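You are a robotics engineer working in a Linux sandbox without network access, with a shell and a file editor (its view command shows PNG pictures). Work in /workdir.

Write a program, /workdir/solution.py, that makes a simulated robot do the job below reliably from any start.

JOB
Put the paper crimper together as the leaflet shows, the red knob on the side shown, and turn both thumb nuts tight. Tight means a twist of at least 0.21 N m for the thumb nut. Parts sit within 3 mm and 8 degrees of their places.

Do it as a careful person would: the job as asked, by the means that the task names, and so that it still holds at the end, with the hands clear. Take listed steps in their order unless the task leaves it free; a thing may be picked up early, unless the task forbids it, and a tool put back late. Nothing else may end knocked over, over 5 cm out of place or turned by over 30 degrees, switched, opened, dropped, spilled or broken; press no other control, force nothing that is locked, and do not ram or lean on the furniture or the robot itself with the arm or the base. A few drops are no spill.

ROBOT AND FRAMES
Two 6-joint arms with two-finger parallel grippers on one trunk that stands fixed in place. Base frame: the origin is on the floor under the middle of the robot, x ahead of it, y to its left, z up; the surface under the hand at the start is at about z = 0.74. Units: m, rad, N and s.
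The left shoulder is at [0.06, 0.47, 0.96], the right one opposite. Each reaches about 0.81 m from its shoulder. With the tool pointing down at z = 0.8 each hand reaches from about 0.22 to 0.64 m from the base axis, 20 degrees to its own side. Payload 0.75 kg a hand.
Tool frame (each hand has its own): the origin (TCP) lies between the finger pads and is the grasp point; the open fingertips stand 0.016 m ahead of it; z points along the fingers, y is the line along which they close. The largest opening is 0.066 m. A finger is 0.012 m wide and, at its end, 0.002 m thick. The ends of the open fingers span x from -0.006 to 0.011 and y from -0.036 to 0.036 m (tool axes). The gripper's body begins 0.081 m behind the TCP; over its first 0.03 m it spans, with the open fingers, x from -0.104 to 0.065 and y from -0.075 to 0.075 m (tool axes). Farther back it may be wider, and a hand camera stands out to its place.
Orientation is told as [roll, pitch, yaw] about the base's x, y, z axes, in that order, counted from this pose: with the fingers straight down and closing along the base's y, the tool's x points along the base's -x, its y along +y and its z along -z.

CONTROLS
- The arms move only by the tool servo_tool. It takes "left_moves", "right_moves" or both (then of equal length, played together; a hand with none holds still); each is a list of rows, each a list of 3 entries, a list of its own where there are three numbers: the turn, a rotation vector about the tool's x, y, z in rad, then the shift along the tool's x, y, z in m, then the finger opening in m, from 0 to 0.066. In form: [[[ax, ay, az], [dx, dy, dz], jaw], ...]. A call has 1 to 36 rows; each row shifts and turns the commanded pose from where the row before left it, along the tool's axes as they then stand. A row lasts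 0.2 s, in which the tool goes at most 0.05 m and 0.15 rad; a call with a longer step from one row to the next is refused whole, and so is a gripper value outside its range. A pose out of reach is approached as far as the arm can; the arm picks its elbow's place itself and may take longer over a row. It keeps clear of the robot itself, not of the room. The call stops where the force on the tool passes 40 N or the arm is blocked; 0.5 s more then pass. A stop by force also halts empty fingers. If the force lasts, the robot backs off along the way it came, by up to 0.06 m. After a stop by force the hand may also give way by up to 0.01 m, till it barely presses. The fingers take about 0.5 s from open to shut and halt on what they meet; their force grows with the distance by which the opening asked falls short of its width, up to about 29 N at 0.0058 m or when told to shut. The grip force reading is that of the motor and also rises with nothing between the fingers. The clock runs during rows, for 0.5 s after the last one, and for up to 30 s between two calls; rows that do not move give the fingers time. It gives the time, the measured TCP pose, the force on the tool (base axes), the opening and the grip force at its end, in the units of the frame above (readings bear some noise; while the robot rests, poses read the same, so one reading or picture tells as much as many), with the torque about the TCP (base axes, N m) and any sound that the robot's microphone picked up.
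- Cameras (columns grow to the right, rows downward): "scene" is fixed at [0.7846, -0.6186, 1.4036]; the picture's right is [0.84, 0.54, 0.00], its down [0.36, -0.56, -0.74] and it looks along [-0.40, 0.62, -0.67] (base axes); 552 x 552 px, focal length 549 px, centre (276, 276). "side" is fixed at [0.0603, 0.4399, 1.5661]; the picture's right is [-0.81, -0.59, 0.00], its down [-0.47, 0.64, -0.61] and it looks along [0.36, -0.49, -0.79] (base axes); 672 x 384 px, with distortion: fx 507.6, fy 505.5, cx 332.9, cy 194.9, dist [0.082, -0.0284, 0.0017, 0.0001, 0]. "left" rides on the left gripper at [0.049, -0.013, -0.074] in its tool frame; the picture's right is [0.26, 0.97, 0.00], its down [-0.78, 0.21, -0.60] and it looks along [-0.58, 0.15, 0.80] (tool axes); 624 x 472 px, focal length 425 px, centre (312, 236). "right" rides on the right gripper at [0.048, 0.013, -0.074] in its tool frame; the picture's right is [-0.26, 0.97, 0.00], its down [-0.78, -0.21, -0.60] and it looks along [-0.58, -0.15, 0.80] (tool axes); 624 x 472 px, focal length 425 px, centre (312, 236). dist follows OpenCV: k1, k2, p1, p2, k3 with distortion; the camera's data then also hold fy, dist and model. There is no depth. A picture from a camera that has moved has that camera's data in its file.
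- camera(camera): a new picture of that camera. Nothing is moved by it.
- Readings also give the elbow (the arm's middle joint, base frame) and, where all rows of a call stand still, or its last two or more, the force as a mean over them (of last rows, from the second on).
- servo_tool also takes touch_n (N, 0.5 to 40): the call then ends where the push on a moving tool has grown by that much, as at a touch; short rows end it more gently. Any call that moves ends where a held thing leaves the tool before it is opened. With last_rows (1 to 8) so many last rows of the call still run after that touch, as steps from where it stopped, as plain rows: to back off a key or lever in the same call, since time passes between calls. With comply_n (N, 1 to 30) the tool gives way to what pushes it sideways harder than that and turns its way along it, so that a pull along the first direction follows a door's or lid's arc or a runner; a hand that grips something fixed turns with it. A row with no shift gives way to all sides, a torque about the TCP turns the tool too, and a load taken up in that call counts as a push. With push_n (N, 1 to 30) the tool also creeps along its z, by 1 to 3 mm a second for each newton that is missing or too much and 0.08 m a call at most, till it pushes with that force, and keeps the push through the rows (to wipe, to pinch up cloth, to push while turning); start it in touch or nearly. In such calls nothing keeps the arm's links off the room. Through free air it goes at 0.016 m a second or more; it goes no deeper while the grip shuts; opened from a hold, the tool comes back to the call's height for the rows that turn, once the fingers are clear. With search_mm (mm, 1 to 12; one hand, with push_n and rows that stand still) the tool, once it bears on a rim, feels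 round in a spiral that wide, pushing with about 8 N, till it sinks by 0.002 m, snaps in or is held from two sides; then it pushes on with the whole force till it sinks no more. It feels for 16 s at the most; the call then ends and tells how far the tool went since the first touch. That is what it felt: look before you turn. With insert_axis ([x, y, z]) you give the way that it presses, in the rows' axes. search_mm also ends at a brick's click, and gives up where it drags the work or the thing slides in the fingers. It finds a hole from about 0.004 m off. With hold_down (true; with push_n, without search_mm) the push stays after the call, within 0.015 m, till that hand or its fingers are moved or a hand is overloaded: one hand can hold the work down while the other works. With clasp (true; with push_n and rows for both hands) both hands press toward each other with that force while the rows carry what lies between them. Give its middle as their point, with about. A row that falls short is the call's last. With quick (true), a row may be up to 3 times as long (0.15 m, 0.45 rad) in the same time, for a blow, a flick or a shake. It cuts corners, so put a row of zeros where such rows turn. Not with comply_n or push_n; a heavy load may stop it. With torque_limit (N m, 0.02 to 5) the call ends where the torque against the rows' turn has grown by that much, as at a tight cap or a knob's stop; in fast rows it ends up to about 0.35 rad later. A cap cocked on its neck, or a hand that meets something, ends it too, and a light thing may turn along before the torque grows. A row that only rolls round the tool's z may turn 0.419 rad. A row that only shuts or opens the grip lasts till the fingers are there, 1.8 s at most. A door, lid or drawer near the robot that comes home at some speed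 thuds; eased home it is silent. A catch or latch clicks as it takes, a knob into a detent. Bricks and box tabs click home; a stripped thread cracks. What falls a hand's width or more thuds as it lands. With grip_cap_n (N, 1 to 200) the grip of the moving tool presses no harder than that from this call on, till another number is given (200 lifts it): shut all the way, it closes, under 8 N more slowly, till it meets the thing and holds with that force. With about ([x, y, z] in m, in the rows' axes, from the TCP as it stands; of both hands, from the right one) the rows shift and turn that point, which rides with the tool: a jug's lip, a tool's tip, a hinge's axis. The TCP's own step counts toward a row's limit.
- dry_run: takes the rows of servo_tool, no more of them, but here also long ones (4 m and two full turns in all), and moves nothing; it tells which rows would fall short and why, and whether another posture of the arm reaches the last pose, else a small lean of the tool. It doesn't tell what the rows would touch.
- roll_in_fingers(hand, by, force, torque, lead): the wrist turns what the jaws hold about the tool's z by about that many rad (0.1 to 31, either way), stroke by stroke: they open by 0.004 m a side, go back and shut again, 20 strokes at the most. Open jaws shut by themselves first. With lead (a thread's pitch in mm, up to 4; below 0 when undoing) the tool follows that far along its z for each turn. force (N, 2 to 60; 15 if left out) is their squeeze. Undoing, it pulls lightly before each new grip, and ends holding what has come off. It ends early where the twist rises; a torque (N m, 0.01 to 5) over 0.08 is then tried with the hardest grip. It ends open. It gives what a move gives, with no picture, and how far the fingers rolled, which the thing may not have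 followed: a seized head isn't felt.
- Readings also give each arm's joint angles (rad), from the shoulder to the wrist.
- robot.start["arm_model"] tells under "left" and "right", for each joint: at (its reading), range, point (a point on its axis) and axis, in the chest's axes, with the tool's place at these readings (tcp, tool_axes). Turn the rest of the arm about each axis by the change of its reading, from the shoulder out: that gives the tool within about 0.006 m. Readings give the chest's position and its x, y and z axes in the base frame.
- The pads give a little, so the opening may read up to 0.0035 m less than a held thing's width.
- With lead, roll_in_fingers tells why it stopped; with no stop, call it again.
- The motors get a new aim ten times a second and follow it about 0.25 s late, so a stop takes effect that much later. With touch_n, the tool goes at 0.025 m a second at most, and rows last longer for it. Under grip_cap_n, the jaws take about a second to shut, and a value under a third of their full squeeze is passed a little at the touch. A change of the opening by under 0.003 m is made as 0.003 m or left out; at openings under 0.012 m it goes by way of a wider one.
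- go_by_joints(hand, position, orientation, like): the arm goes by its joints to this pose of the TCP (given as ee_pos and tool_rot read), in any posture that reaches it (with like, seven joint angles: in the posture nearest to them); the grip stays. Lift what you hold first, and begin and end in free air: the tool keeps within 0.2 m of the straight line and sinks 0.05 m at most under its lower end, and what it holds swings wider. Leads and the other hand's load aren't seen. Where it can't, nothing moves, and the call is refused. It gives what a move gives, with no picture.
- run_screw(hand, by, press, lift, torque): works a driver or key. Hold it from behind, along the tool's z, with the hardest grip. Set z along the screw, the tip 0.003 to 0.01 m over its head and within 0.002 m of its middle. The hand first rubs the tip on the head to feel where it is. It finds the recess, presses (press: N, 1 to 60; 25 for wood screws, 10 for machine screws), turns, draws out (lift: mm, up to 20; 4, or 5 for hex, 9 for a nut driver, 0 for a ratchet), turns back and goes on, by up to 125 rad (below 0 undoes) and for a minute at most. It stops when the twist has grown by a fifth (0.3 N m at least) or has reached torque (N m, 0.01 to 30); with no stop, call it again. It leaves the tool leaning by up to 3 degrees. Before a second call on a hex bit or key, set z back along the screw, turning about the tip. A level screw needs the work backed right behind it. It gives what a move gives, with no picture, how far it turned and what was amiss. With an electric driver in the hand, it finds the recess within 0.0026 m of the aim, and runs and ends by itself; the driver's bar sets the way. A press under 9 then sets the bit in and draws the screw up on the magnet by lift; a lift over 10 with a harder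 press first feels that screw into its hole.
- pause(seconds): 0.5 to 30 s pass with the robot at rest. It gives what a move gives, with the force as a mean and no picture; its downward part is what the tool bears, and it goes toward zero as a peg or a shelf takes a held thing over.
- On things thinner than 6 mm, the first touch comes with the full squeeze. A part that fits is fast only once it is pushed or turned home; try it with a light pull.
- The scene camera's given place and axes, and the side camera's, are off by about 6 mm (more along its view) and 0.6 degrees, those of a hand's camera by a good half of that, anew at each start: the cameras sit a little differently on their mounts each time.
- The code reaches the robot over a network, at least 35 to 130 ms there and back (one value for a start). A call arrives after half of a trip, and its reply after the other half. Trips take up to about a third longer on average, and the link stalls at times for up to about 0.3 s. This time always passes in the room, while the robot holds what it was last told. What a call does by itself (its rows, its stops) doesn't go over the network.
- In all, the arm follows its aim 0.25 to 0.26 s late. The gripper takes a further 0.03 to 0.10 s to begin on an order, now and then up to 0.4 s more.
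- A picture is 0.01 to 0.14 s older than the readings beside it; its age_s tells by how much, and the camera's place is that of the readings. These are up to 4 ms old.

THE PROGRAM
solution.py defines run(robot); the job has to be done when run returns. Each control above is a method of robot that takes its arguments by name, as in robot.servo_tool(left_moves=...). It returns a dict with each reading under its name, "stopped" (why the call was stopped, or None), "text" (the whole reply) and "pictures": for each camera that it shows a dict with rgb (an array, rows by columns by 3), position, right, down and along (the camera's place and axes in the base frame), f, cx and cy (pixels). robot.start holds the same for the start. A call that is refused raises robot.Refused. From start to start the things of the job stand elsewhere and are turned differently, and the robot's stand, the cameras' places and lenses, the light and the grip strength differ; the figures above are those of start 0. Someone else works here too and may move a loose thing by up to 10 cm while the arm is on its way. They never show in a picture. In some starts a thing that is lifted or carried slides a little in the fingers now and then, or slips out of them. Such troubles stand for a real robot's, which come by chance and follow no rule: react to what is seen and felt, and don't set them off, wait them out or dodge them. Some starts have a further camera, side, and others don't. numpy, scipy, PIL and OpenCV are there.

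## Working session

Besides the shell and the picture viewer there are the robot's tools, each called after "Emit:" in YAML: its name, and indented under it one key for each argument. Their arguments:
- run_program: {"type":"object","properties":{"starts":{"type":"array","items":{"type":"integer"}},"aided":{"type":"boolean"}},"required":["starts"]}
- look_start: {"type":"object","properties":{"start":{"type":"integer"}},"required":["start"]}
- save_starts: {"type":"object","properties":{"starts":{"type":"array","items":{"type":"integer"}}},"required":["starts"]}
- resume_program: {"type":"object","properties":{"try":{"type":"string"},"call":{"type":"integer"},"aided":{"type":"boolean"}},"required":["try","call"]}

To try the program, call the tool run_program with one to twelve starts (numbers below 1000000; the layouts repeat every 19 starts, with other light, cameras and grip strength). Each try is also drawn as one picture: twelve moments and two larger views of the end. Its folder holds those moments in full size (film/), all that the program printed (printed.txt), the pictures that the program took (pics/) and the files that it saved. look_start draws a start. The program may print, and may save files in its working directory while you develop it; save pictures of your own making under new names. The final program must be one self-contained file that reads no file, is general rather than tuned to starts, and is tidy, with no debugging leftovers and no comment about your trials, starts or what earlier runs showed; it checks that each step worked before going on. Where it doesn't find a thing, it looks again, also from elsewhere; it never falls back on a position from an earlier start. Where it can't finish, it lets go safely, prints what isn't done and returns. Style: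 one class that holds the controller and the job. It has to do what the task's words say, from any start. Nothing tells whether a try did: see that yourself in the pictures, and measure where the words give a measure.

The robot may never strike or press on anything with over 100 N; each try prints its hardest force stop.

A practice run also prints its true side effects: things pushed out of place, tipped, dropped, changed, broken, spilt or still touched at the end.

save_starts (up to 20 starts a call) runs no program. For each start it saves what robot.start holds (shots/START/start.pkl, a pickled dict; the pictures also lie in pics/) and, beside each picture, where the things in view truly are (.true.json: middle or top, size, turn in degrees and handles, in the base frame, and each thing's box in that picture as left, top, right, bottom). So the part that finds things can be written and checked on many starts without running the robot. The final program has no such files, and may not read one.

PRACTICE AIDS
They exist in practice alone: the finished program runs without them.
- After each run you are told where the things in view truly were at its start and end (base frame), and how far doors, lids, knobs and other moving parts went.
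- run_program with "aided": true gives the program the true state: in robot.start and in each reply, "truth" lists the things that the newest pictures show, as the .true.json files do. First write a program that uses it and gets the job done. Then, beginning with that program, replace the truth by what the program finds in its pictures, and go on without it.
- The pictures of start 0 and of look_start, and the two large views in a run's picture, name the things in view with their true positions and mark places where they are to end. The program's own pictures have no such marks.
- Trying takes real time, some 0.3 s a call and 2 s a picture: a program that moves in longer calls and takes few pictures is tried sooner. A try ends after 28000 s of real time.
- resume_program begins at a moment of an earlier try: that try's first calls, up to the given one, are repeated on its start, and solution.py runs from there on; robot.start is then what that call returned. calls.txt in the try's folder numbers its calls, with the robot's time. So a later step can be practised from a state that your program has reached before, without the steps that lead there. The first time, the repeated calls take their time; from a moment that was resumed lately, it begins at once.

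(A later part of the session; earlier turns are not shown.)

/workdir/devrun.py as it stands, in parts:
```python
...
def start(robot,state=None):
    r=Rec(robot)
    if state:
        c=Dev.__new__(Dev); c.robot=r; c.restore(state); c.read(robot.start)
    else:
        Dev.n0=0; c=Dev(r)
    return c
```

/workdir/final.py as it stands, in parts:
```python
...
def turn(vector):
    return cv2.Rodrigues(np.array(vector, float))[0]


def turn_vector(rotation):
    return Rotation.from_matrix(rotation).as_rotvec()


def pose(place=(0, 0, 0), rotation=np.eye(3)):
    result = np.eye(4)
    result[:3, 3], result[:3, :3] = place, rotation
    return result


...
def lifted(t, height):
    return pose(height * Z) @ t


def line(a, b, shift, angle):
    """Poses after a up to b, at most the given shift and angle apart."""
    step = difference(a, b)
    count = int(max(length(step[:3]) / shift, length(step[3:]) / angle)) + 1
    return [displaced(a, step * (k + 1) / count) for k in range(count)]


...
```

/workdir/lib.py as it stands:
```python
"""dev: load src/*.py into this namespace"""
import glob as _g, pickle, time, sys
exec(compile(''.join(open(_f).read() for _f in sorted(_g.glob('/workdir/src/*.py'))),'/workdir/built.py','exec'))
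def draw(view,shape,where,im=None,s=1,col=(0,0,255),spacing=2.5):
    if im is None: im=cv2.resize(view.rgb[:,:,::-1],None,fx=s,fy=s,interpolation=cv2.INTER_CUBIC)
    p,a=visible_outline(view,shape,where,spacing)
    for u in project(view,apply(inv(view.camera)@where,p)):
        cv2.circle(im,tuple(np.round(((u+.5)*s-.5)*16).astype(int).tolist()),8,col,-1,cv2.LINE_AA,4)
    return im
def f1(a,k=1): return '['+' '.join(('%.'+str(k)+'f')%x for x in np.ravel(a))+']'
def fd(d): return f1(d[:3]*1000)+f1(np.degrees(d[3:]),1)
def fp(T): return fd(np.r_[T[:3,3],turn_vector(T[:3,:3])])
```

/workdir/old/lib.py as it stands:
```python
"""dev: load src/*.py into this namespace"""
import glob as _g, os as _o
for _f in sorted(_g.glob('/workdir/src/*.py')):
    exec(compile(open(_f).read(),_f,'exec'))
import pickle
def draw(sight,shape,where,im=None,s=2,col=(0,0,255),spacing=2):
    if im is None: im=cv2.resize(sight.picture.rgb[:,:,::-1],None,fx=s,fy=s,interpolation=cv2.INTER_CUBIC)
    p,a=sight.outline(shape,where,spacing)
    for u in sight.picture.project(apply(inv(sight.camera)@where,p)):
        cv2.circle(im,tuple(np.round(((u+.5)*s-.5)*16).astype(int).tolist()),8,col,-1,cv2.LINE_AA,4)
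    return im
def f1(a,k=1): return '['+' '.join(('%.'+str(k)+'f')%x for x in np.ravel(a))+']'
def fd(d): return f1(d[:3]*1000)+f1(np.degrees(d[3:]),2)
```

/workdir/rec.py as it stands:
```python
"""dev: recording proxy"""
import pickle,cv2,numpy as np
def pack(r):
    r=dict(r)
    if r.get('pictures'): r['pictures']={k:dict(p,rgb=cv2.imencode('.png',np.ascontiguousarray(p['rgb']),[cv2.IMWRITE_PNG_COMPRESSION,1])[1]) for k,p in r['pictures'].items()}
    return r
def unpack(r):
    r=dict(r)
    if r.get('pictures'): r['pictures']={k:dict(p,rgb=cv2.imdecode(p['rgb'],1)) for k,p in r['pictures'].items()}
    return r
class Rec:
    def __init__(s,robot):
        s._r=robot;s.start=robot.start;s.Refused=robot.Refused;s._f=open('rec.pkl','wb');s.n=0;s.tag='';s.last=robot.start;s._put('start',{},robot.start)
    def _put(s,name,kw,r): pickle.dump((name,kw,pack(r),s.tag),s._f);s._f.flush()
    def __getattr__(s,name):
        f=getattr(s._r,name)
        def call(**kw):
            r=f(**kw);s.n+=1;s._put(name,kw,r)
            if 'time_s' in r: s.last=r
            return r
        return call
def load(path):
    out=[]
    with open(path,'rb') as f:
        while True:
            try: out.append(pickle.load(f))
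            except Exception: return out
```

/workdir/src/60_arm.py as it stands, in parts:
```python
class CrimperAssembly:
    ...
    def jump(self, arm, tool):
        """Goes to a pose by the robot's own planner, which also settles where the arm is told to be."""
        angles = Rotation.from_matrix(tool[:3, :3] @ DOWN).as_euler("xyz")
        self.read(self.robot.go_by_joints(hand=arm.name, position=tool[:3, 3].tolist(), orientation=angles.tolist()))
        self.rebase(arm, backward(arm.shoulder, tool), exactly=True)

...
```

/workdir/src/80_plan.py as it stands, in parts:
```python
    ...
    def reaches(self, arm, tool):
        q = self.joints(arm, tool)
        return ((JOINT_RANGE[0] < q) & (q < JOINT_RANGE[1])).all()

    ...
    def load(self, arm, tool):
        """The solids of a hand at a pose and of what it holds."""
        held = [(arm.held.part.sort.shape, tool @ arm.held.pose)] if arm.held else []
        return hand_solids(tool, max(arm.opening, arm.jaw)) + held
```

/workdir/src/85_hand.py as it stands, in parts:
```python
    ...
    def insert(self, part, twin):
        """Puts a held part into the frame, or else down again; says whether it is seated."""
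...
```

Emit:
run_program:
  starts: [3,4,5,7,9,1]

```text
start 3: the program ran to its end; ended at 1138 s after 765 calls; force stops 0; side effects: none; picture: runs/035_start3/film.png
truly, at the start (base frame, m): roller with red knob middle [0.469, -0.2, 0.777], turned -90.0 degrees; plain roller middle [0.554, -0.185, 0.777], turned -90.0 degrees; brass spacer block middle [0.291, 0.18, 0.758], turned -27.0 degrees; nylon pressure block middle [0.321, 0.231, 0.757], turned -64.0 degrees; brass spacer block middle [0.305, -0.019, 0.758], turned 119.0 degrees; nylon pressure block middle [0.287, 0.092, 0.757], turned -24.0 degrees; crimper bridge middle [0.55, 0.335, 0.761], turned -90.0 degrees; feed plate middle [0.455, 0.385, 0.762], turned -90.0 degrees; thumb nut middle [0.343, 0.441, 0.756], turned -95.0 degrees; thumb nut middle [0.324, -0.31, 0.756], turned -17.0 degrees; crimper frame middle [0.467, 0.075, 0.808], turned -90.0 degrees; crimper project board middle [0.45, 0.075, 0.759], turned -90.0 degrees
truly, at the end (base frame, m): roller with red knob middle [0.474, 0.054, 0.791], turned -96.0 degrees; plain roller middle [0.476, 0.067, 0.822], turned -96.0 degrees; brass spacer block middle [0.482, 0.126, 0.806], turned -96.0 degrees; nylon pressure block middle [0.482, 0.125, 0.836], turned -96.0 degrees; brass spacer block middle [0.47, 0.01, 0.806], turned 84.0 degrees; nylon pressure block middle [0.47, 0.01, 0.836], turned -96.0 degrees; crimper bridge middle [0.476, 0.067, 0.849], turned -96.0 degrees; feed plate middle [0.422, 0.073, 0.797], turned -96.0 degrees; thumb nut middle [0.465, 0.127, 0.861], turned -148.0 degrees; thumb nut middle [0.487, 0.009, 0.861], turned -68.0 degrees
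The crimper is put together and both nuts are tight.

start 4: the program ran to its end; ended at 1065 s after 719 calls; force stops 0; side effects: none; picture: runs/035_start4/film.png
truly, at the start (base frame, m): roller with red knob middle [0.469, -0.2, 0.777], turned -90.0 degrees; plain roller middle [0.554, -0.185, 0.777], turned -90.0 degrees; brass spacer block middle [0.268, -0.132, 0.751], turned -32.0 degrees; nylon pressure block middle [0.267, 0.078, 0.75], turned -52.0 degrees; brass spacer block middle [0.332, -0.009, 0.758], turned -3.0 degrees; nylon pressure block middle [0.333, 0.223, 0.757], turned 93.0 degrees; crimper bridge middle [0.55, 0.335, 0.761], turned -90.0 degrees; feed plate middle [0.455, 0.385, 0.762], turned -90.0 degrees; thumb nut middle [0.335, 0.401, 0.756], turned 71.0 degrees; thumb nut middle [0.39, -0.286, 0.756], turned -94.0 degrees; crimper frame middle [0.467, 0.075, 0.808], turned -90.0 degrees; crimper project board middle [0.45, 0.075, 0.759], turned -90.0 degrees
truly, at the end (base frame, m): roller with red knob middle [0.461, 0.037, 0.791], turned -95.0 degrees; plain roller middle [0.463, 0.051, 0.822], turned -95.0 degrees; brass spacer block middle [0.457, -0.006, 0.806], turned -95.0 degrees; nylon pressure block middle [0.458, -0.006, 0.836], turned -95.0 degrees; brass spacer block middle [0.467, 0.11, 0.806], turned -95.0 degrees; nylon pressure block middle [0.467, 0.109, 0.836], turned 85.0 degrees; crimper bridge middle [0.462, 0.053, 0.849], turned -95.0 degrees; feed plate middle [0.409, 0.057, 0.797], turned -95.0 degrees; thumb nut middle [0.45, 0.111, 0.861], turned -1.0 degrees; thumb nut middle [0.474, -0.007, 0.861], turned 137.0 degrees
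The crimper is put together and both nuts are tight.

start 5: the program ran to its end; ended at 1435 s after 1017 calls; force stops 0; side effects: none; picture: runs/035_start5/film.png
truly, at the start (base frame, m): roller with red knob middle [0.424, -0.347, 0.767], turned 179.0 degrees; plain roller middle [0.604, -0.235, 0.777], turned -90.0 degrees; brass spacer block middle [0.314, -0.255, 0.751], turned -69.0 degrees; nylon pressure block middle [0.439, 0.239, 0.757], turned -26.0 degrees; brass spacer block middle [0.48, -0.077, 0.758], turned -23.0 degrees; nylon pressure block middle [0.383, -0.085, 0.757], turned -83.0 degrees; crimper bridge middle [0.6, 0.285, 0.761], turned -90.0 degrees; feed plate middle [0.505, 0.335, 0.762], turned -90.0 degrees; thumb nut middle [0.35, 0.3, 0.756], turned -39.0 degrees; thumb nut middle [0.387, -0.252, 0.756], turned -72.0 degrees; crimper frame middle [0.518, 0.025, 0.808], turned -90.0 degrees; crimper project board middle [0.5, 0.025, 0.759], turned -90.0 degrees
truly, at the end (base frame, m): roller with red knob middle [0.478, -0.013, 0.791], turned -115.0 degrees; plain roller middle [0.484, 0.001, 0.822], turned -115.0 degrees; nylon pressure block middle [0.509, 0.054, 0.836], turned 65.0 degrees; brass spacer block middle [0.509, 0.053, 0.806], turned 65.0 degrees; crimper bridge middle [0.485, 0.001, 0.849], turned -115.0 degrees; feed plate middle [0.435, 0.023, 0.797], turned -115.0 degrees; thumb nut middle [0.493, 0.06, 0.861], turned -126.0 degrees; thumb nut middle [0.475, -0.059, 0.861], turned 159.0 degrees
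The crimper is put together and both nuts are tight.

start 7: the program ran to its end; ended at 1338 s after 865 calls; force stops 0; side effects: none; picture: runs/035_start7/film.png
truly, at the start (base frame, m): roller with red knob middle [0.412, -0.248, 0.767], turned 1.0 degrees; plain roller middle [0.604, -0.185, 0.777], turned -90.0 degrees; brass spacer block middle [0.428, 0.247, 0.758], turned -73.0 degrees; nylon pressure block middle [0.335, -0.041, 0.757], turned 3.0 degrees; brass spacer block middle [0.458, -0.164, 0.758], turned -111.0 degrees; nylon pressure block middle [0.312, 0.023, 0.75], turned -10.0 degrees; crimper bridge middle [0.6, 0.335, 0.761], turned -90.0 degrees; feed plate middle [0.505, 0.385, 0.762], turned -90.0 degrees; thumb nut middle [0.388, 0.379, 0.756], turned -101.0 degrees; thumb nut middle [0.414, -0.325, 0.756], turned -144.0 degrees; crimper frame middle [0.518, 0.075, 0.808], turned -90.0 degrees; crimper project board middle [0.5, 0.075, 0.759], turned -90.0 degrees
truly, at the end (base frame, m): roller with red knob middle [0.473, 0.058, 0.791], turned -153.0 degrees; plain roller middle [0.486, 0.065, 0.822], turned -153.0 degrees; brass spacer block middle [0.538, 0.091, 0.806], turned -153.0 degrees; nylon pressure block middle [0.435, 0.039, 0.836], turned 27.0 degrees; brass spacer block middle [0.434, 0.039, 0.806], turned -154.0 degrees; nylon pressure block middle [0.538, 0.091, 0.836], turned 27.0 degrees; crimper bridge middle [0.487, 0.066, 0.849], turned -153.0 degrees; feed plate middle [0.462, 0.113, 0.797], turned -153.0 degrees; thumb nut middle [0.531, 0.106, 0.861], turned 118.0 degrees; thumb nut middle [0.442, 0.024, 0.861], turned 66.0 degrees
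The crimper is put together and both nuts are tight.

start 9: the program ran to its end; ended at 1312 s after 939 calls; force stops 0; side effects: none; picture: runs/035_start9/film.png
truly, at the start (base frame, m): roller with red knob middle [0.432, -0.336, 0.767], turned 87.0 degrees; plain roller middle [0.554, -0.285, 0.777], turned -90.0 degrees; brass spacer block middle [0.262, -0.244, 0.75], turned 153.0 degrees; nylon pressure block middle [0.269, 0.033, 0.75], turned -158.0 degrees; brass spacer block middle [0.478, -0.159, 0.758], turned -116.0 degrees; nylon pressure block middle [0.351, -0.088, 0.757], turned 80.0 degrees; crimper bridge middle [0.55, 0.235, 0.761], turned -90.0 degrees; feed plate middle [0.455, 0.285, 0.762], turned -90.0 degrees; thumb nut middle [0.356, 0.333, 0.756], turned -47.0 degrees; thumb nut middle [0.495, -0.312, 0.756], turned -174.0 degrees; crimper frame middle [0.468, -0.025, 0.808], turned -90.0 degrees; crimper project board middle [0.45, -0.025, 0.759], turned -90.0 degrees; crimper leaflet middle [0.765, 0.086, 0.873], turned -83.0 degrees
truly, at the end (base frame, m): roller with red knob middle [0.478, -0.035, 0.791], turned -79.0 degrees; plain roller middle [0.476, -0.021, 0.822], turned -79.0 degrees; brass spacer block middle [0.486, -0.077, 0.806], turned 101.0 degrees; nylon pressure block middle [0.465, 0.036, 0.836], turned -79.0 degrees; brass spacer block middle [0.464, 0.036, 0.806], turned -79.0 degrees; nylon pressure block middle [0.487, -0.077, 0.836], turned 101.0 degrees; crimper bridge middle [0.475, -0.021, 0.849], turned 101.0 degrees; feed plate middle [0.422, -0.03, 0.797], turned -80.0 degrees; thumb nut middle [0.447, 0.034, 0.861], turned -72.0 degrees; thumb nut middle [0.503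, -0.074, 0.861], turned 40.0 degrees
The crimper is put together and both nuts are tight.

start 1: the program ran to its end; ended at 225 s after 116 calls; force stops 0; side effects: none; picture: runs/035_start1/film.png
truly, at the start (base frame, m): roller with red knob middle [0.472, -0.322, 0.767], turned 153.0 degrees; plain roller middle [0.654, -0.285, 0.777], turned -90.0 degrees; brass spacer block middle [0.387, -0.065, 0.758], turned -99.0 degrees; nylon pressure block middle [0.4, -0.11, 0.757], turned -36.0 degrees; brass spacer block middle [0.557, -0.132, 0.758], turned 15.0 degrees; nylon pressure block middle [0.495, 0.215, 0.757], turned -131.0 degrees; crimper bridge middle [0.65, 0.235, 0.761], turned -90.0 degrees; feed plate middle [0.555, 0.285, 0.762], turned -90.0 degrees; thumb nut middle [0.398, 0.347, 0.756], turned -178.0 degrees; thumb nut middle [0.459, -0.414, 0.756], turned -117.0 degrees; crimper frame middle [0.568, -0.025, 0.808], turned -90.0 degrees; crimper project board middle [0.55, -0.025, 0.759], turned -90.0 degrees
truly, at the end (base frame, m): roller with red knob middle [0.473, -0.32, 0.767], turned 152.0 degrees; plain roller middle [0.654, -0.285, 0.777], turned -90.0 degrees; brass spacer block middle [0.469, -0.23, 0.758], turned -105.0 degrees; nylon pressure block middle [0.424, -0.199, 0.757], turned -30.0 degrees; brass spacer block middle [0.412, 0.132, 0.758], turned 59.0 degrees; nylon pressure block middle [0.495, 0.215, 0.757], turned -131.0 degrees; crimper bridge middle [0.65, 0.235, 0.761], turned -90.0 degrees; feed plate middle [0.555, 0.285, 0.762], turned -90.0 degrees; thumb nut middle [0.398, 0.347, 0.756], turned -178.0 degrees; thumb nut middle [0.459, -0.414, 0.756], turned -117.0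 degrees
Stopped: no hand reaches the frame
Not done: feed plate not in place, knob roller not in place, brass block not in place, brass block not in place, plain roller not in place, nylon block not in place, nylon block not in place, bridge not in place, thumb nut not in place, thumb nut not in place, left thumb nut not tight, right thumb nut not tight
```

```bash
cd /workdir; cat > plot.py <<'EOF'
import sys,cv2,numpy as np
rows=[]
for d in sys.argv[1:]:
    L=[l.split() for l in open('runs/'+d+'/curve.txt')]; groups=[]
    for l in L:
        if not groups or groups[-1][0]!=(l[0],l[1]): groups.append(((l[0],l[1]),[]))
        groups[-1][1].append(list(map(float,l[2:])))
    ims=[]
    for k,g in groups[:3]:
        g=np.array(g); W=620 if k[1]=='False' else 260; im=np.full((190,W,3),255,np.uint8); x0=max(0,g[-1,1]-(9.5 if W>300 else 3.8))
        for t in (0,.1,.21,.3,.4,.5): cv2.line(im,(0,int(170-t*300)),(W,int(170-t*300)),(0,0,255) if t==.21 else (200,200,200))
        for a in np.arange(0,30): cv2.line(im,(int((a-x0)*64),0),(int((a-x0)*64),190),(225,225,225))
        for r in g:
            x=int((r[1]-x0)*64); cv2.circle(im,(x,int(170-r[2]*300)),2,(0,0,0) if r[0]%2 else (160,60,0),-1); cv2.circle(im,(x,int(50-(r[3]-24.5)*15)),1,(0,160,0),-1)
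        cv2.putText(im,d+' '+k[0],(3,12),0,.4,(0,0,0)); cv2.rectangle(im,(0,0),(W-1,189),(0,0,0)); ims.append(im)
    im=np.hstack(ims); rows.append(np.pad(im,((0,0),(0,1500-im.shape[1]),(0,0)),constant_values=255))
cv2.imwrite('v/a.png',np.vstack(rows))
EOF
./py plot.py 035_start{3,4,5,7,9}; for s in 3 4 5 7 9; do ./lg $s . | grep -e ' tighten ' -e 'draw_frame .* ->' -e '!!'| cut -c1-120; done
```

```text
  78   142  draw_frame [415 5 750] -> None [402.4 -6.6 -1.3]
 473   722 tighten thumb.l 0.1153 -> None [399.0 -2.2 -0.1]
 701  1056 tighten thumb.r 0.1153 -> None [397.1 -12.4 0.1]
 749  1112 tighten thumb.l 0.1153 -> None [401.5 -11.7 -5.0]
 763  1132 draw_frame [484 72 750] -> None [473.8 63.7 -6.6]
  91   161  draw_frame [420 0 750] -> None [417.6 -3.4 0.5]
 468   700 tighten thumb.l 0.1153 -> None [415.7 -0.2 1.7]
 690  1023 tighten thumb.r 0.1153 -> None [415.1 -4.7 -1.1]
 707  1044 tighten thumb.l 0.1153 -> None [415.7 -5.1 -1.5]
 717  1059 draw_frame [492 72 750] -> None [467.5 49.3 -4.9]
  96   174  draw_frame [435 -15 750] -> None [431.6 -18.3 -0.2]
 503   768 tighten thumb.l 0.1153 -> None [434.7 -12.9 -0.9]
 744  1108  !! stopped in row 1 (right hand): the held thing left the tool; the commanded pose is now the measured one [
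 791  1179  draw_frame [435 -15 750] -> None [435.5 -13.0 -0.3]
 823  1231  draw_frame [435 -15 750] -> None [450.9 -21.9 -9.6]
 840  1250  draw_frame [435 -15 750] -> None [449.2 -18.1 -7.4]
 859  1270  draw_frame [435 -15 750] -> None [436.0 -11.1 -2.2]
 868  1286  !! stopped in row 2 (right hand): the torque grew by the amount asked; the commanded pose is now the measure
 878  1294  !! stopped in row 3 (right hand): the torque grew by the amount asked; the commanded pose is now the measure
 888  1302  !! stopped in row 3 (right hand): the torque grew by the amount asked; the commanded pose is now the measure
 898  1310  !! stopped in row 3 (right hand): the torque grew by the amount asked; the commanded pose is now the measure
 906  1317  !! stopped in row 3 (right hand): the torque grew by the amount asked; the commanded pose is now the measure
 915  1325  !! stopped in row 3 (right hand): the torque grew by the amount asked; the commanded pose is now the measure
 925  1333  !! stopped in row 3 (right hand): the torque grew by the amount asked; the commanded pose is now the measure
 942  1347 tighten thumb.r 0.1153 -> None [436.3 -11.5 -1.8]
 987  1398  !! stopped in row 2 (left hand): the held thing left the tool; the commanded pose is now the measured one ["
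1003  1413 tighten thumb.l 0.1153 -> None [435.7 -1.1 5.3]
1015  1428 draw_frame [530 31 750] -> None [508.2 7.6 0.5]
  34    95     !! None ["left hand out of reach, approached as far as the arm can: row 16 (row 16: the arm would meet th
  39   107     !! None ["left hand out of reach, approached as far as the arm can: row 15 (row 15: the arm would meet th
  84   185     !! None ["left hand out of reach, approached as far as the arm can: row 16 (row 16: the arm would meet th
  89   197     !! None ["left hand out of reach, approached as far as the arm can: row 15 (row 15: the arm would meet th
  94   208     !! None ["left hand out of reach, approached as far as the arm can: row 15 (row 15: the arm would meet th
  99   220     !! None ["left hand out of reach, approached as far as the arm can: row 15 (row 15: the arm would meet th
 104   232     !! None ["left hand out of reach, approached as far as the arm can: row 15 (row 15: the arm would meet th
 109   244      !! None ["left hand out of reach, approached as far as the arm can: row 15 (row 15: the arm would meet t
 114   255      !! None ["left hand out of reach, approached as far as the arm can: row 15 (row 15: the arm would meet t
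 119   268      !! None ["left hand out of reach, approached as far as the arm can: row 15 (row 15: the arm would meet t
 124   281      !! None ["left hand out of reach, approached as far as the arm can: row 15 (row 15: the arm would meet t
 129   294      !! None ["left hand out of reach, approached as far as the arm can: row 16 (row 16: the arm would meet t
 134   306      !! None ["left hand out of reach, approached as far as the arm can: row 15 (row 15: the arm would meet t
 139   319      !! None ["left hand out of reach, approached as far as the arm can: row 15 (row 15: the arm would meet t
 144   331      !! None ["left hand out of reach, approached as far as the arm can: row 14 (row 14: the arm would meet t
 149   344      !! None ["left hand out of reach, approached as far as the arm can: row 15 (row 15: the arm would meet t
 175   382  draw_frame [435 -15 750] -> None [430.4 -19.5 -0.4]
 585   956 tighten thumb.l 0.1153 -> None [433.7 -14.2 -0.8]
 804  1263 tighten thumb.r 0.1153 -> None [430.1 -24.5 -1.1]
 849  1313 tighten thumb.l 0.1153 -> None [433.9 -22.2 -5.1]
 863  1332 draw_frame [529 72 750] -> None [527.8 66.6 0.7]
 107   176  draw_frame [435 -15 750] -> None [436.0 -16.6 -0.7]
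 509   757 tighten thumb.l 0.1153 -> None [439.5 -11.3 -3.2]
 779  1127  !! stopped in row 2 (right hand): the held thing left the tool; the commanded pose is now the measured one [
 813  1161  !! stopped in row 2 (right hand): the held thing left the tool; the commanded pose is now the measured one [
 841  1187 tighten thumb.r 0.1153 -> None [447.0 -33.2 -16.1]
 859  1213  draw_frame [435 -15 750] -> None [450.6 -26.7 -10.8]
 875  1230  draw_frame [435 -15 750] -> None [450.2 -26.9 -10.6]
 891  1247  draw_frame [435 -15 750] -> None [440.2 -15.1 -2.2]
 921  1280 tighten thumb.l 0.1153 -> None [441.8 -17.3 -3.5]
 937  1305 draw_frame [485 -20 750] -> None [474.9 -15.9 11.6]
```

View /workdir/v/a.png

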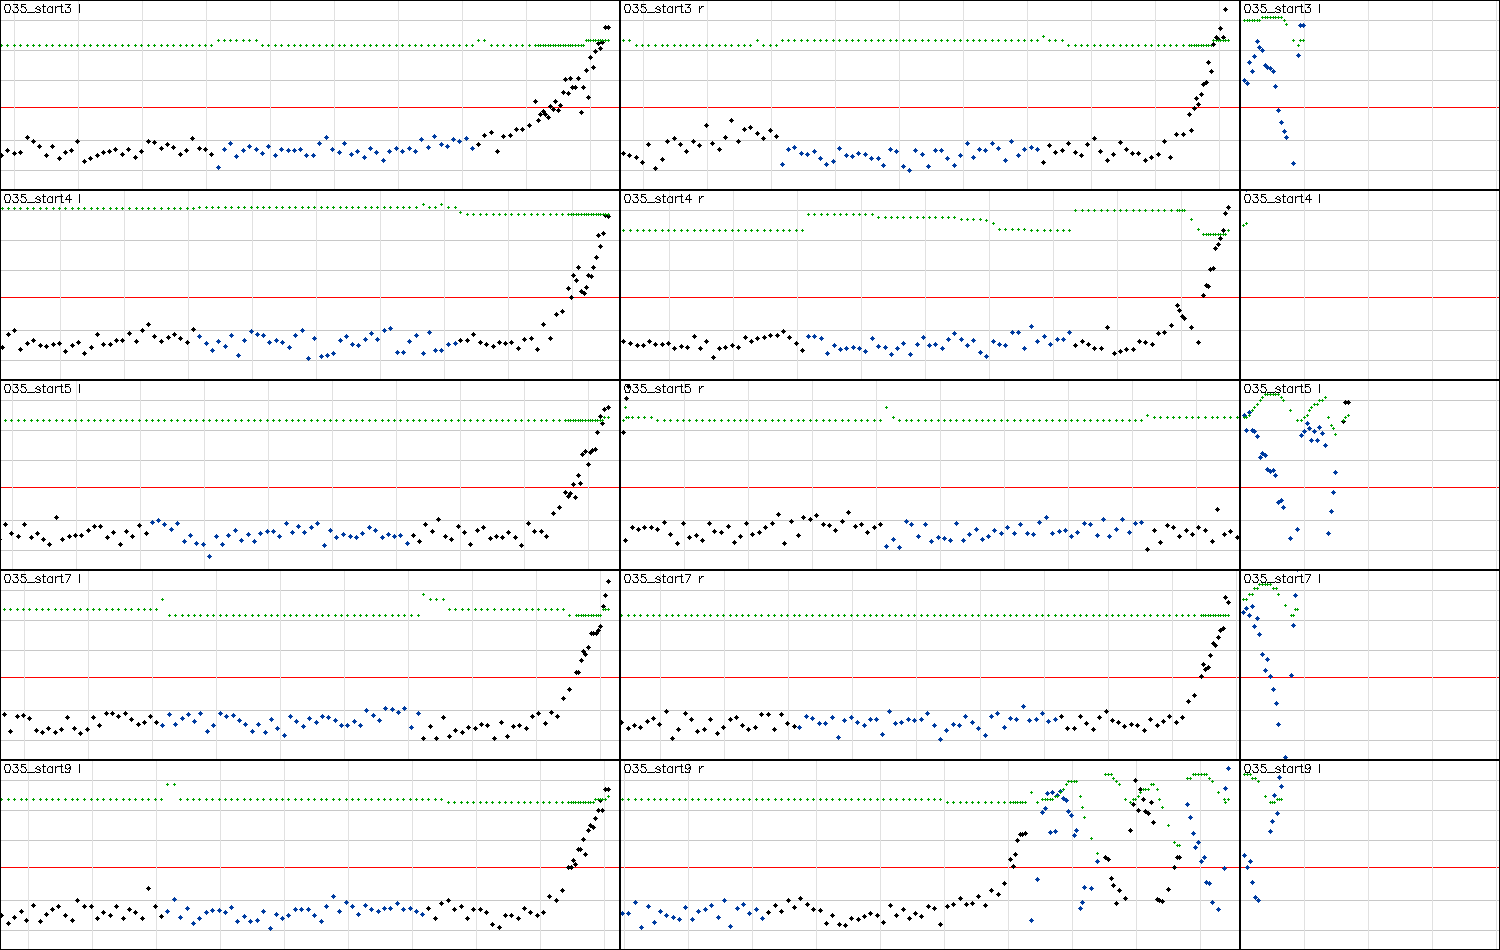

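```bash
cd /workdir
for s in 7 5 9; do ./lg $s . | tac | sed '/>draw_frame/q' | tac | cut -c1-120; done; ./lg 7 . | sed -n '30,62p' | cut -c1-330; W=400 ./lg 7 . | grep '!!' | head -1
```

```text
 849  1313 >draw_frame [529 72 750]
 850  1316  travel l [440 45 887] -> True [-0.1 -0.9 -1.5][-0.0 -0.1 -0.3]
 851  1316  sight_frame  -> m0.60 n184 [0.4 0.1 -0.3][-0.0 0.0 -0.1] 
 851  1316  settle l [440 45 887] 0.0015 -> True [0.4 -0.9 -1.7][-0.1 -0.1 -0.4]
 852  1319  glide l [440 40 808] -> True [1.4 0.7 -2.0][-0.2 -0.1 -0.2]
 854  1320  settle l [440 40 808] 0.0015 -> True [-0.7 -0.2 -1.1][-0.1 -0.4 0.3]
 855  1322  set_jaw l 0 -> True 51.8
 856  1326  glide l [531 135 809] -> True [16.3 17.6 -3.1][0.6 -0.7 3.8]
 857  1326  sight_frame  -> None 
 858  1328  glide l [548 153 812] -> True [18.5 23.3 -0.4][0.1 -0.4 2.9]
 859  1328  sight_frame  -> None 
 861  1330   set_jaw l 0.0660 -> True 64.8
 862  1332   glide l [537 140 893] -> True [1.3 2.3 0.2][0.5 -0.1 -0.2]
 862  1332  let_go l 0.0660 0.0800 -> None 
 863  1332  sight_frame  -> None 
 863  1332  sight_frame  -> None 
 863  1332 draw_frame [529 72 750] -> None [527.8 66.6 0.7]
 864  1338 travel l [240 420 1000] -> True [0.8 0.5 -1.8][-0.2 0.1 -0.3]
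1003  1413 >draw_frame [530 31 750]
1005  1417  travel l [429 73 887] -> True [0.6 0.9 -0.0][0.1 0.2 -0.0]
1006  1417  sight_frame  -> m0.85 n184 [-0.0 0.4 0.3][-0.0 0.1 0.1] 
1006  1417  settle l [429 73 887] 0.0015 -> True [0.6 1.3 0.3][0.1 0.3 0.1]
1007  1419  glide l [430 62 807] -> True [1.9 -1.5 0.1][-0.4 -0.4 0.2]
1008  1420  settle l [430 62 807] 0.0015 -> True [-0.2 0.8 -0.2][0.1 -0.0 -0.0]
1009  1421  set_jaw l 0 -> True 51.7
1010  1424  glide l [529 92 808] -> True [26.7 22.4 2.3][0.5 -2.3 2.4]
1011  1424  sight_frame  -> m0.61 n135 [10.0 -0.0 0.4][-0.0 -0.0 2.1] 
1013  1427   set_jaw l 0.0660 -> True 65.5
1014  1428   glide l [506 84 880] -> True [-0.4 -0.6 1.5][-0.1 -0.1 -0.1]
1014  1428  let_go l 0.0660 0.0800 -> None 
1015  1428  sight_frame  -> None 
1015  1428  sight_frame  -> None 
1015  1428 draw_frame [530 31 750] -> None [508.2 7.6 0.5]
1016  1434 travel l [240 420 1000] -> True [0.2 -1.4 0.2][-0.0 -0.1 -0.2]
 921  1280 >draw_frame [485 -20 750]
 922  1285  travel l [240 420 1000] -> True [-0.8 0.3 0.7][0.0 -0.0 -0.3]
 924  1291  travel r [438 -85 887] -> True [0.1 0.5 -0.8][0.0 0.0 -0.1]
 925  1291  sight_frame  -> m0.66 n245 [1.2 -0.2 -0.1][-0.0 -0.0 0.0] 
 925  1291  settle r [438 -85 887] 0.0015 -> True [1.3 0.2 -0.9][0.0 0.0 -0.0]
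 926  1293  glide r [439 -79 808] -> True [1.1 -0.0 -0.4][0.1 -0.2 -0.1]
 926  1293  settle r [439 -79 808] 0.0015 -> True [1.1 -0.0 -0.4][0.1 -0.2 -0.1]
 927  1294  set_jaw r 0 -> True 51.8
 928  1296  glide r [485 -82 808] -> True [12.7 -6.6 0.7][0.1 -0.8 -3.0]
 929  1296  sight_frame  -> m0.91 n138 [-2.5 -0.2 -2.1][-0.1 0.1 2.9] 
 930  1298  glide r [498 -89 809] -> True [17.2 -9.9 0.9][0.2 -1.2 -3.7]
 931  1298  sight_frame  -> m0.76 n150 [-7.0 2.3 0.1][0.0 0.0 8.1] 
 932  1301  glide r [501 -95 808] -> True [15.7 -13.9 -1.1][-0.4 -0.7 -3.3]
 933  1301  sight_frame  -> None 
 935  1304   set_jaw r 0.0660 -> True 65.8
 936  1305   glide r [489 -87 887] -> True [-1.4 -1.2 -3.3][-0.2 0.1 -0.1]
 936  1305  let_go r 0.0660 0.0800 -> None 
 937  1305  sight_frame  -> m0.60 n292 [-11.6 0.1 -0.1][-0.0 0.1 11.4] 
 937  1305 draw_frame [485 -20 750] -> None [474.9 -15.9 11.6]
 938  1311 travel r [240 -420 1000] -> True [-0.0 -1.3 -0.1][-0.1 -0.3 -0.0]
  26    38  sight_frame  -> m0.70 n155 [-0.7 0.2 -0.1][-0.0 0.0 0.0] 
  26    38  sight_frame  -> m0.79 n174 [0.9 -1.4 0.9][-0.0 -0.1 -0.1] 
  26    38  sight_frame  -> None 
  26    38 find_frame  -> True 
  26    38 CHECKPOINT shift
  26    38 >shift nylon.l
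  26    38  plan l nylon.l   -> plan c0.94 lean 40>35 at [306 24 750] 
  26    38  plan r nylon.l   -> plan c0.94 lean 40>35 at [306 24 750] 
  26    38  >take l nylon.l  
  26    38    plan l nylon.l   -> plan c0.94 lean 40>35 at [306 24 750] 
  27    72    travel r [240 -420 1000] -> True [0.5 -2.0 -2.3][0.1 0.2 -0.2]
  29    78    travel l [264 14 816] -> True [1.7 3.3 1.9][0.0 -0.3 -0.1]
  30    78    relocate nylon.l  -> True [305.4 22.6 747.6][61.8 76.5 79.9]
  30    78    plan l nylon.l   -> plan c0.90 lean 38>35 at [305 23 748] 
  32    89    travel l [346 31 815] -> True [-0.9 -1.0 -1.6][-0.1 0.5 0.2]
  33    89    relocate nylon.l  -> True [307.3 22.4 747.6][64.6 81.0 77.1]
  33    89    plan l nylon.l   -> plan c0.87 lean 37>35 at [307 22 748] 
  34    95     !! None ["left hand out of reach, approached as far as the arm can: row 16 (row 16: the arm would meet the robot's 
  34    95    travel l [263 12 811] -> False [-0.6 -2.0 -9.3][0.0 0.1 -0.0]
  35    95    relocate nylon.l  -> True [305.7 23.3 750.4][62.2 77.8 78.4]
  35    95    plan l nylon.l   -> plan c0.92 lean 39>35 at [306 23 750] 
  37   101    travel l [347 33 817] -> True [-1.6 -0.9 -2.0][-0.1 0.4 0.1]
  38   101    relocate nylon.l  -> True [308.0 22.6 747.8][64.3 81.3 77.2]
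  38   101    plan l nylon.l   -> plan c0.87 lean 37>35 at [308 23 748] 
  39   107     !! None ["left hand out of reach, approached as far as the arm can: row 15 (row 15: the arm would meet the robot's 
  39   107    travel l [263 12 812] -> False [1.1 -0.5 -8.7][0.3 -0.1 -0.2]
  40   107    relocate nylon.l  -> True [305.5 23.1 750.3][62.1 77.9 78.6]
  40   107    plan l nylon.l   -> plan c0.92 lean 39>35 at [306 23 750] 
  42   113    travel l [347 33 817] -> True [-0.3 1.0 -0.4][0.0 0.7 0.1]
  43   113    relocate nylon.l  -> True [307.8 22.6 747.9][64.7 80.9 77.0]
  43   113    plan l nylon.l   -> plan c0.87 lean 37>35 at [308 23 748] 
  43   113   hover l nylon.l   -> None 
  43   113  take l nylon.l   -> None 
  34    95     !! None ["left hand out of reach, approached as far as the arm can: row 16 (row 16: the arm would meet the robot's body; short by 0.009 m and 0.0 rad)", "left joints allow a turn about the tool's z of: [1.92, -4.014]"]
```

View /workdir/runs/034_start6/film.png

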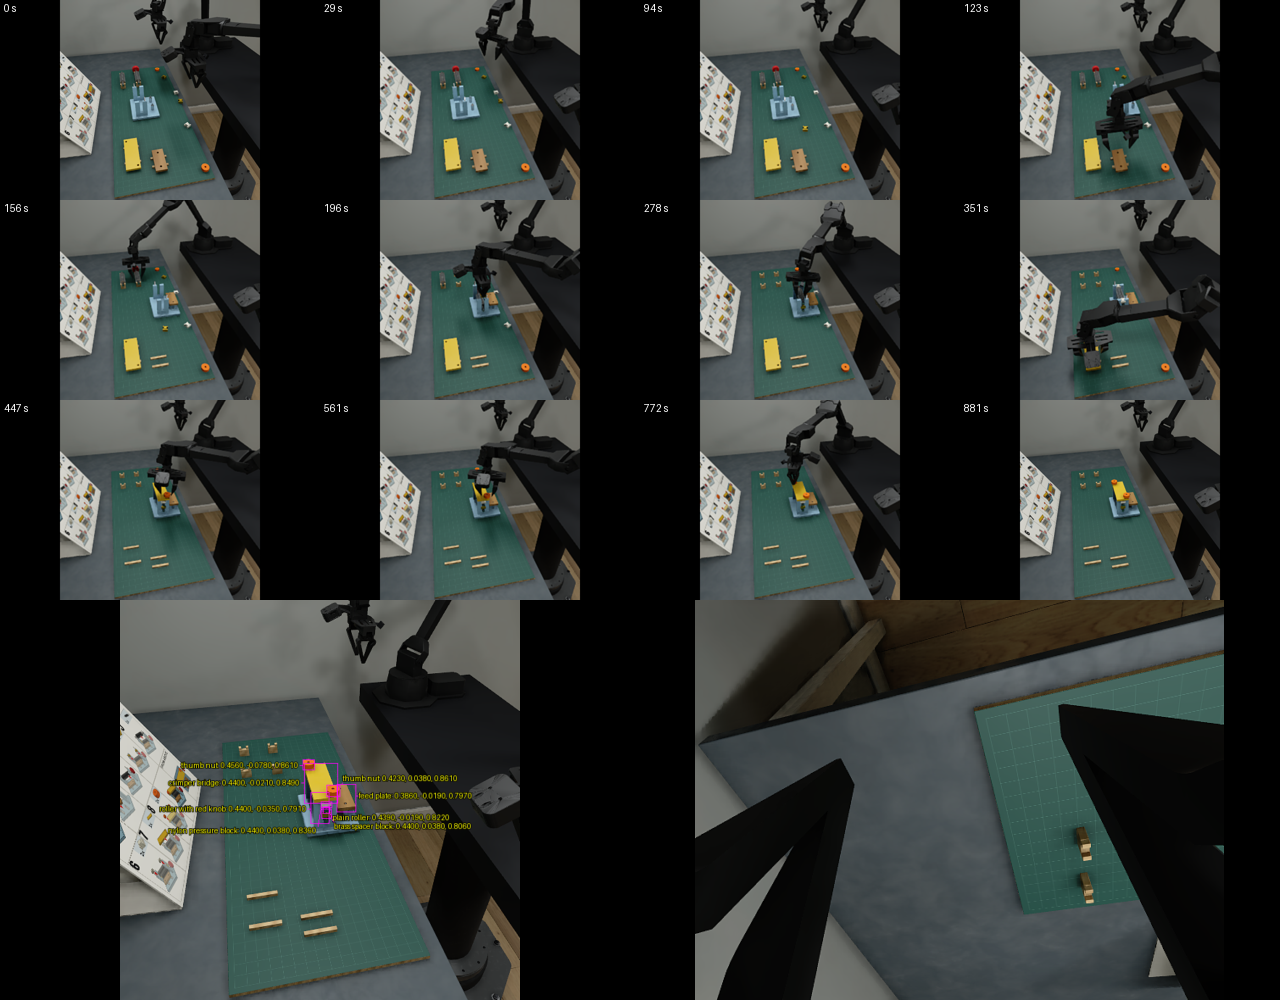

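```bash
cd /workdir && ls runs/034_start6 | head -20; cat > t3.py <<'EOF'
from off import *
for d in sorted(glob.glob('runs/0*')):
    if not glob.glob(d+'/rec.pkl') or d>'runs/033': continue
    R=load(d+'/rec.pkl'); S=[]
    for i,(n,kw,r,_) in enumerate(R):
        for t in r.get('truth',[]) or []:
            if 'frame' in t['name'] or 'board' in t['name']:
                k=(t['name'][8:13],tuple(t['centre']),t['yaw'])
                if k not in S: S.append(k)
    if S and '013' not in d: print(d,S[:8])
R=load('runs/013_start6/rec.pkl')
for t in R[0][2]['truth']:
    if 'frame' in t['name'] or 'board' in t['name'] or 'bridge' in t['name']: print(t)
EOF
./py t3.py
```

```text
calls.txt
film
film.png
log.txt
pics
printed.txt
rec.pkl
solution.py
state_100.pkl
state_122.pkl
state_147.pkl
state_172.pkl
state_190.pkl
state_208.pkl
state_229.pkl
state_245.pkl
state_26.pkl
state_340.pkl
state_367.pkl
state_43.pkl
runs/014_start3 [('frame', (0.467, 0.075, 0.808), -90.0), ('proje', (0.45, 0.075, 0.759), -90.0)]
runs/014_start6 [('frame', (0.518, -0.025, 0.808), -90.0), ('proje', (0.5, -0.025, 0.759), -90.0)]
runs/015_start3 [('frame', (0.467, 0.075, 0.808), -90.0), ('proje', (0.45, 0.075, 0.759), -90.0), ('frame', (0.416, 0.026, 0.808), -85.0), ('frame', (0.394, 0.006, 0.808), -85.0), ('frame', (0.39, 0.003, 0.808), -85.0)]
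runs/015_start6 [('frame', (0.518, -0.025, 0.808), -90.0), ('proje', (0.5, -0.025, 0.759), -90.0), ('frame', (0.517, -0.026, 0.808), -89.0), ('frame', (0.443, -0.043, 0.808), -112.0), ('frame', (0.432, -0.041, 0.808), -117.0), ('frame', (0.431, -0.04, 0.808), -117.0), ('frame', (0.43, -0.04, 0.808), -118.0)]
runs/016_start3 [('frame', (0.39, 0.003, 0.808), -85.0), ('proje', (0.45, 0.075, 0.759), -90.0), ('frame', (0.389, 0.003, 0.808), -85.0)]
runs/017_start6 [('frame', (0.518, -0.025, 0.808), -90.0), ('proje', (0.5, -0.025, 0.759), -90.0), ('frame', (0.517, -0.025, 0.808), -90.0), ('frame', (0.434, -0.024, 0.808), -95.0), ('frame', (0.433, -0.024, 0.808), -95.0), ('frame', (0.42, -0.019, 0.808), -91.0), ('frame', (0.419, -0.02, 0.808), -92.0)]
runs/024_start6 [('frame', (0.419, -0.02, 0.808), -92.0), ('proje', (0.5, -0.025, 0.759), -90.0)]
runs/025_start6 [('frame', (0.419, -0.02, 0.808), -92.0), ('proje', (0.5, -0.025, 0.759), -90.0), ('frame', (0.419, -0.019, 0.808), -91.0), ('frame', (0.419, -0.018, 0.808), -91.0), ('frame', (0.418, -0.014, 0.81), -95.0), ('frame', (0.415, -0.013, 0.808), -96.0), ('frame', (0.403, 0.002, 0.808), -109.0), ('frame', (0.414, -0.002, 0.808), -109.0)]
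runs/026_start6 [('frame', (0.419, -0.02, 0.808), -92.0), ('proje', (0.5, -0.025, 0.759), -90.0), ('frame', (0.42, -0.018, 0.808), -92.0), ('frame', (0.42, -0.017, 0.808), -92.0), ('frame', (0.42, -0.015, 0.808), -93.0), ('frame', (0.421, -0.012, 0.808), -93.0), ('frame', (0.42, -0.01, 0.808), -92.0), ('frame', (0.421, -0.009, 0.808), -93.0)]
runs/031_start6 [('frame', (0.419, -0.013, 0.808), -88.0), ('proje', (0.5, -0.025, 0.759), -90.0), ('frame', (0.418, -0.013, 0.808), -88.0)]
runs/032_start6 [('frame', (0.419, -0.013, 0.808), -88.0), ('proje', (0.5, -0.025, 0.759), -90.0), ('frame', (0.419, -0.012, 0.808), -88.0)]
{'name': 'crimper bridge', 'centre': [0.6, 0.235, 0.761], 'size': [0.14, 0.052, 0.009], 'yaw': -90.0, 'tilt': 0, 'foot_top_z': [0.757, 0.766]}
{'name': 'crimper frame', 'centre': [0.518, -0.025, 0.808], 'size': [0.15, 0.125, 0.118], 'yaw': -90.0, 'tilt': 0, 'foot_top_z': [0.749, 0.867]}
{'name': 'crimper project board', 'centre': [0.5, -0.025, 0.759], 'size': [0.82, 0.34, 0.039], 'yaw': -90.0, 'tilt': 0, 'foot_top_z': [0.74, 0.779]}
```

```bash
cd /workdir && for s in 3 4 7; do ./lg $s '>draw_frame' | sed '/ draw_frame/q' | grep -v -e travel -e settle | cut -c1-110; done; cat > solution.py <<'EOF'
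import sys; sys.path.insert(0,'/workdir')
from devrun import *
def run(robot):
    c=start(robot); arm=c.arms[1]
    for a in c.arms.values(): c.jump(a,pose(HOME*[1,a.side,1],DOWN))
    out=[]; rng=np.random.default_rng(0)
    for k in range(120):
        az=rng.uniform(-1.5,.3); lean=rng.uniform(0,45)*DEG; ax=np.array([np.sin(az),-np.cos(az),0])
        Rm=turn(lean*ax)@turn(rng.uniform(-3,1.5)*Z)@DOWN
        z=rng.uniform(.76,.84); y=rng.uniform(-.05,.35)
        a=pose((.40,y,z),Rm); b=pose((.12,y,z),Rm)
        if not c.reaches(arm,a): continue
        rows=[]; cur=arm.told; P=[lifted(a,.12),a]+line(a,b,.009,1)
        for p in P:
            s=inv(cur)@p; rows.append([turn_vector(s[:3,:3]).tolist(),s[:3,3].tolist(),.04]); cur=p
        try: r=robot.dry_run(left_moves=rows)
        except robot.Refused as e: print('ref',e); continue
        out.append((P,r['text']))
    pickle.dump(out,open('dry.pkl','wb')); print(out[0][1][:600])
EOF
```

```text
/workdir/runs/035_start3
  58   114  >draw_frame [415 5 750]
  62   123   sight_frame  -> m0.83 n1007 [-0.4 0.2 -0.8][0.0 0.1 -0.0] 
  64   126   glide l [484 127 808] -> True [0.3 0.3 -2.9][0.0 0.2 0.1]
  66   128   set_jaw l 0 -> True 51.8
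  67   132   glide l [415 59 806] -> True [-8.2 -6.7 -0.5][-0.4 0.2 -1.3]
  68   132   sight_frame  -> m0.77 n1104 [-0.4 -0.6 0.1][-0.1 0.0 -0.1] 
  69   133   glide l [407 52 807] -> True [-15.8 -13.1 -0.3][-0.2 0.5 -2.5]
  70   133   sight_frame  -> m0.79 n1107 [-0.3 -0.2 0.5][-0.1 -0.1 0.0] 
  71   135   glide l [399 46 807] -> True [-10.9 -9.0 -0.3][0.2 -0.1 -2.2]
  72   135   sight_frame  -> m0.74 n1106 [0.3 0.3 0.2][0.0 -0.1 0.2] 
  73   136   glide l [404 50 807] -> True [1.2 3.1 -1.7][0.6 -0.3 -0.8]
  74   136   sight_frame  -> None 
  76   140    set_jaw l 0.0660 -> True 65.9
  77   142    glide l [403 47 889] -> True [-0.5 0.3 1.0][-0.0 0.3 0.1]
  77   142   let_go l 0.0660 0.0800 -> None 
  78   142   sight_frame  -> m0.79 n1027 [0.6 1.1 -0.6][0.0 0.1 0.1] 
  78   142  draw_frame [415 5 750] -> None [402.4 -6.6 -1.3]
/workdir/runs/035_start4
  77   139  >draw_frame [420 0 750]
  79   146   sight_frame  -> m0.83 n959 [-0.7 1.3 -2.3][-0.0 0.1 -0.0] 
  81   149   glide l [492 127 808] -> True [-1.6 -0.3 -2.1][0.2 0.1 0.1]
  83   151   set_jaw l 0 -> True 51.8
  84   154   glide l [420 55 807] -> True [-13.0 -13.9 -0.1][-0.9 0.5 -1.1]
  85   154   sight_frame  -> m0.85 n1166 [-0.2 -0.5 -0.4][-0.2 -0.1 0.0] 
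  86   156   glide l [407 41 808] -> True [-10.5 -10.1 -0.1][-0.3 0.2 -1.4]
  87   156   sight_frame  -> m0.87 n1167 [-0.1 -0.2 0.3][-0.0 -0.1 0.0] 
  89   159    set_jaw l 0.0660 -> True 65.8
  90   161    glide l [417 49 887] -> True [0.0 0.1 -1.0][0.0 0.2 0.1]
  90   161   let_go l 0.0660 0.0800 -> None 
  91   161   sight_frame  -> m0.87 n970 [-0.2 0.1 -0.4][0.0 0.1 0.1] 
  91   161  draw_frame [420 0 750] -> None [417.6 -3.4 0.5]
/workdir/runs/035_start7
 153   350  >draw_frame [435 -15 750]
 156   362   sight_frame  -> m0.86 n516 [0.4 0.6 -1.5][0.1 0.0 -0.0] 
 159   366   glide l [529 135 808] -> True [-0.1 -1.7 -2.2][0.1 0.2 -0.0]
 163   370   set_jaw l 0 -> True 51.8
 164   374   glide l [435 47 807] -> True [-8.3 -7.3 0.0][-0.7 0.6 -1.5]
 165   374   sight_frame  -> m0.75 n971 [-0.9 -0.4 -0.6][0.1 -0.0 0.0] 
 166   375   glide l [427 39 808] -> True [-3.9 -2.6 -0.7][0.2 0.0 -1.4]
 167   375   sight_frame  -> m0.66 n972 [-0.1 0.0 0.6][0.0 -0.1 -0.1] 
 168   376   glide l [431 44 808] -> True [0.4 2.1 0.9][0.7 -0.3 -1.0]
 169   376   sight_frame  -> m0.81 n973 [0.5 1.0 -0.9][0.1 0.0 0.3] 
 170   378   glide l [435 49 808] -> True [3.7 6.3 0.2][0.4 -0.1 -0.5]
 171   378   sight_frame  -> m0.85 n975 [0.1 0.4 -0.2][0.1 -0.0 0.1] 
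 173   380    set_jaw l 0.0660 -> True 65.8
 174   382    glide l [432 48 889] -> True [-1.1 -0.2 -1.5][0.1 0.1 0.1]
 174   382   let_go l 0.0660 0.0800 -> None 
 175   382   sight_frame  -> m0.87 n512 [-0.7 -0.1 0.3][-0.0 -0.0 0.1] 
 175   382  draw_frame [435 -15 750] -> None [430.4 -19.5 -0.4]
```

Emit:
run_program:
  starts: [6]

```text
start 6: the program ran to its end; ended at 9 s after 92 calls; force stops 0; side effects: none; picture: runs/036_start6/film.png
truly, at the start (base frame, m): roller with red knob middle [0.519, -0.3, 0.777], turned -90.0 degrees; plain roller middle [0.604, -0.285, 0.777], turned -90.0 degrees; brass spacer block middle [0.332, -0.039, 0.758], turned -100.0 degrees; nylon pressure block middle [0.334, -0.118, 0.757], turned 180.0 degrees; brass spacer block middle [0.363, -0.282, 0.758], turned -43.0 degrees; nylon pressure block middle [0.349, 0.13, 0.757], turned -60.0 degrees; crimper bridge middle [0.6, 0.235, 0.761], turned -90.0 degrees; feed plate middle [0.505, 0.285, 0.762], turned -90.0 degrees; thumb nut middle [0.353, 0.347, 0.756], turned -125.0 degrees; thumb nut middle [0.385, -0.382, 0.756], turned -8.0 degrees; crimper frame middle [0.518, -0.025, 0.808], turned -90.0 degrees; crimper project board middle [0.5, -0.025, 0.759], turned -90.0 degrees
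truly, at the end (base frame, m): roller with red knob middle [0.519, -0.3, 0.777], turned -90.0 degrees; plain roller middle [0.604, -0.285, 0.777], turned -90.0 degrees; brass spacer block middle [0.332, -0.039, 0.758], turned -100.0 degrees; nylon pressure block middle [0.334, -0.118, 0.757], turned 180.0 degrees; brass spacer block middle [0.363, -0.282, 0.758], turned -43.0 degrees; nylon pressure block middle [0.349, 0.13, 0.757], turned -60.0 degrees; crimper bridge middle [0.6, 0.235, 0.761], turned -90.0 degrees; feed plate middle [0.505, 0.285, 0.762], turned -90.0 degrees; thumb nut middle [0.353, 0.347, 0.756], turned -125.0 degrees; thumb nut middle [0.385, -0.382, 0.756], turned -8.0 degrees
left hand would fall short: row 15, 16, 17, 18, 19, 20, 21, 22, 23, 24, 25, 26, 27, 28, 29, 30, 31, 32, 33, 34 (row 15: the arm would meet the robot's body; short by 0.01 m and 0.0 rad; no clear posture reaches the last pose from here)
```

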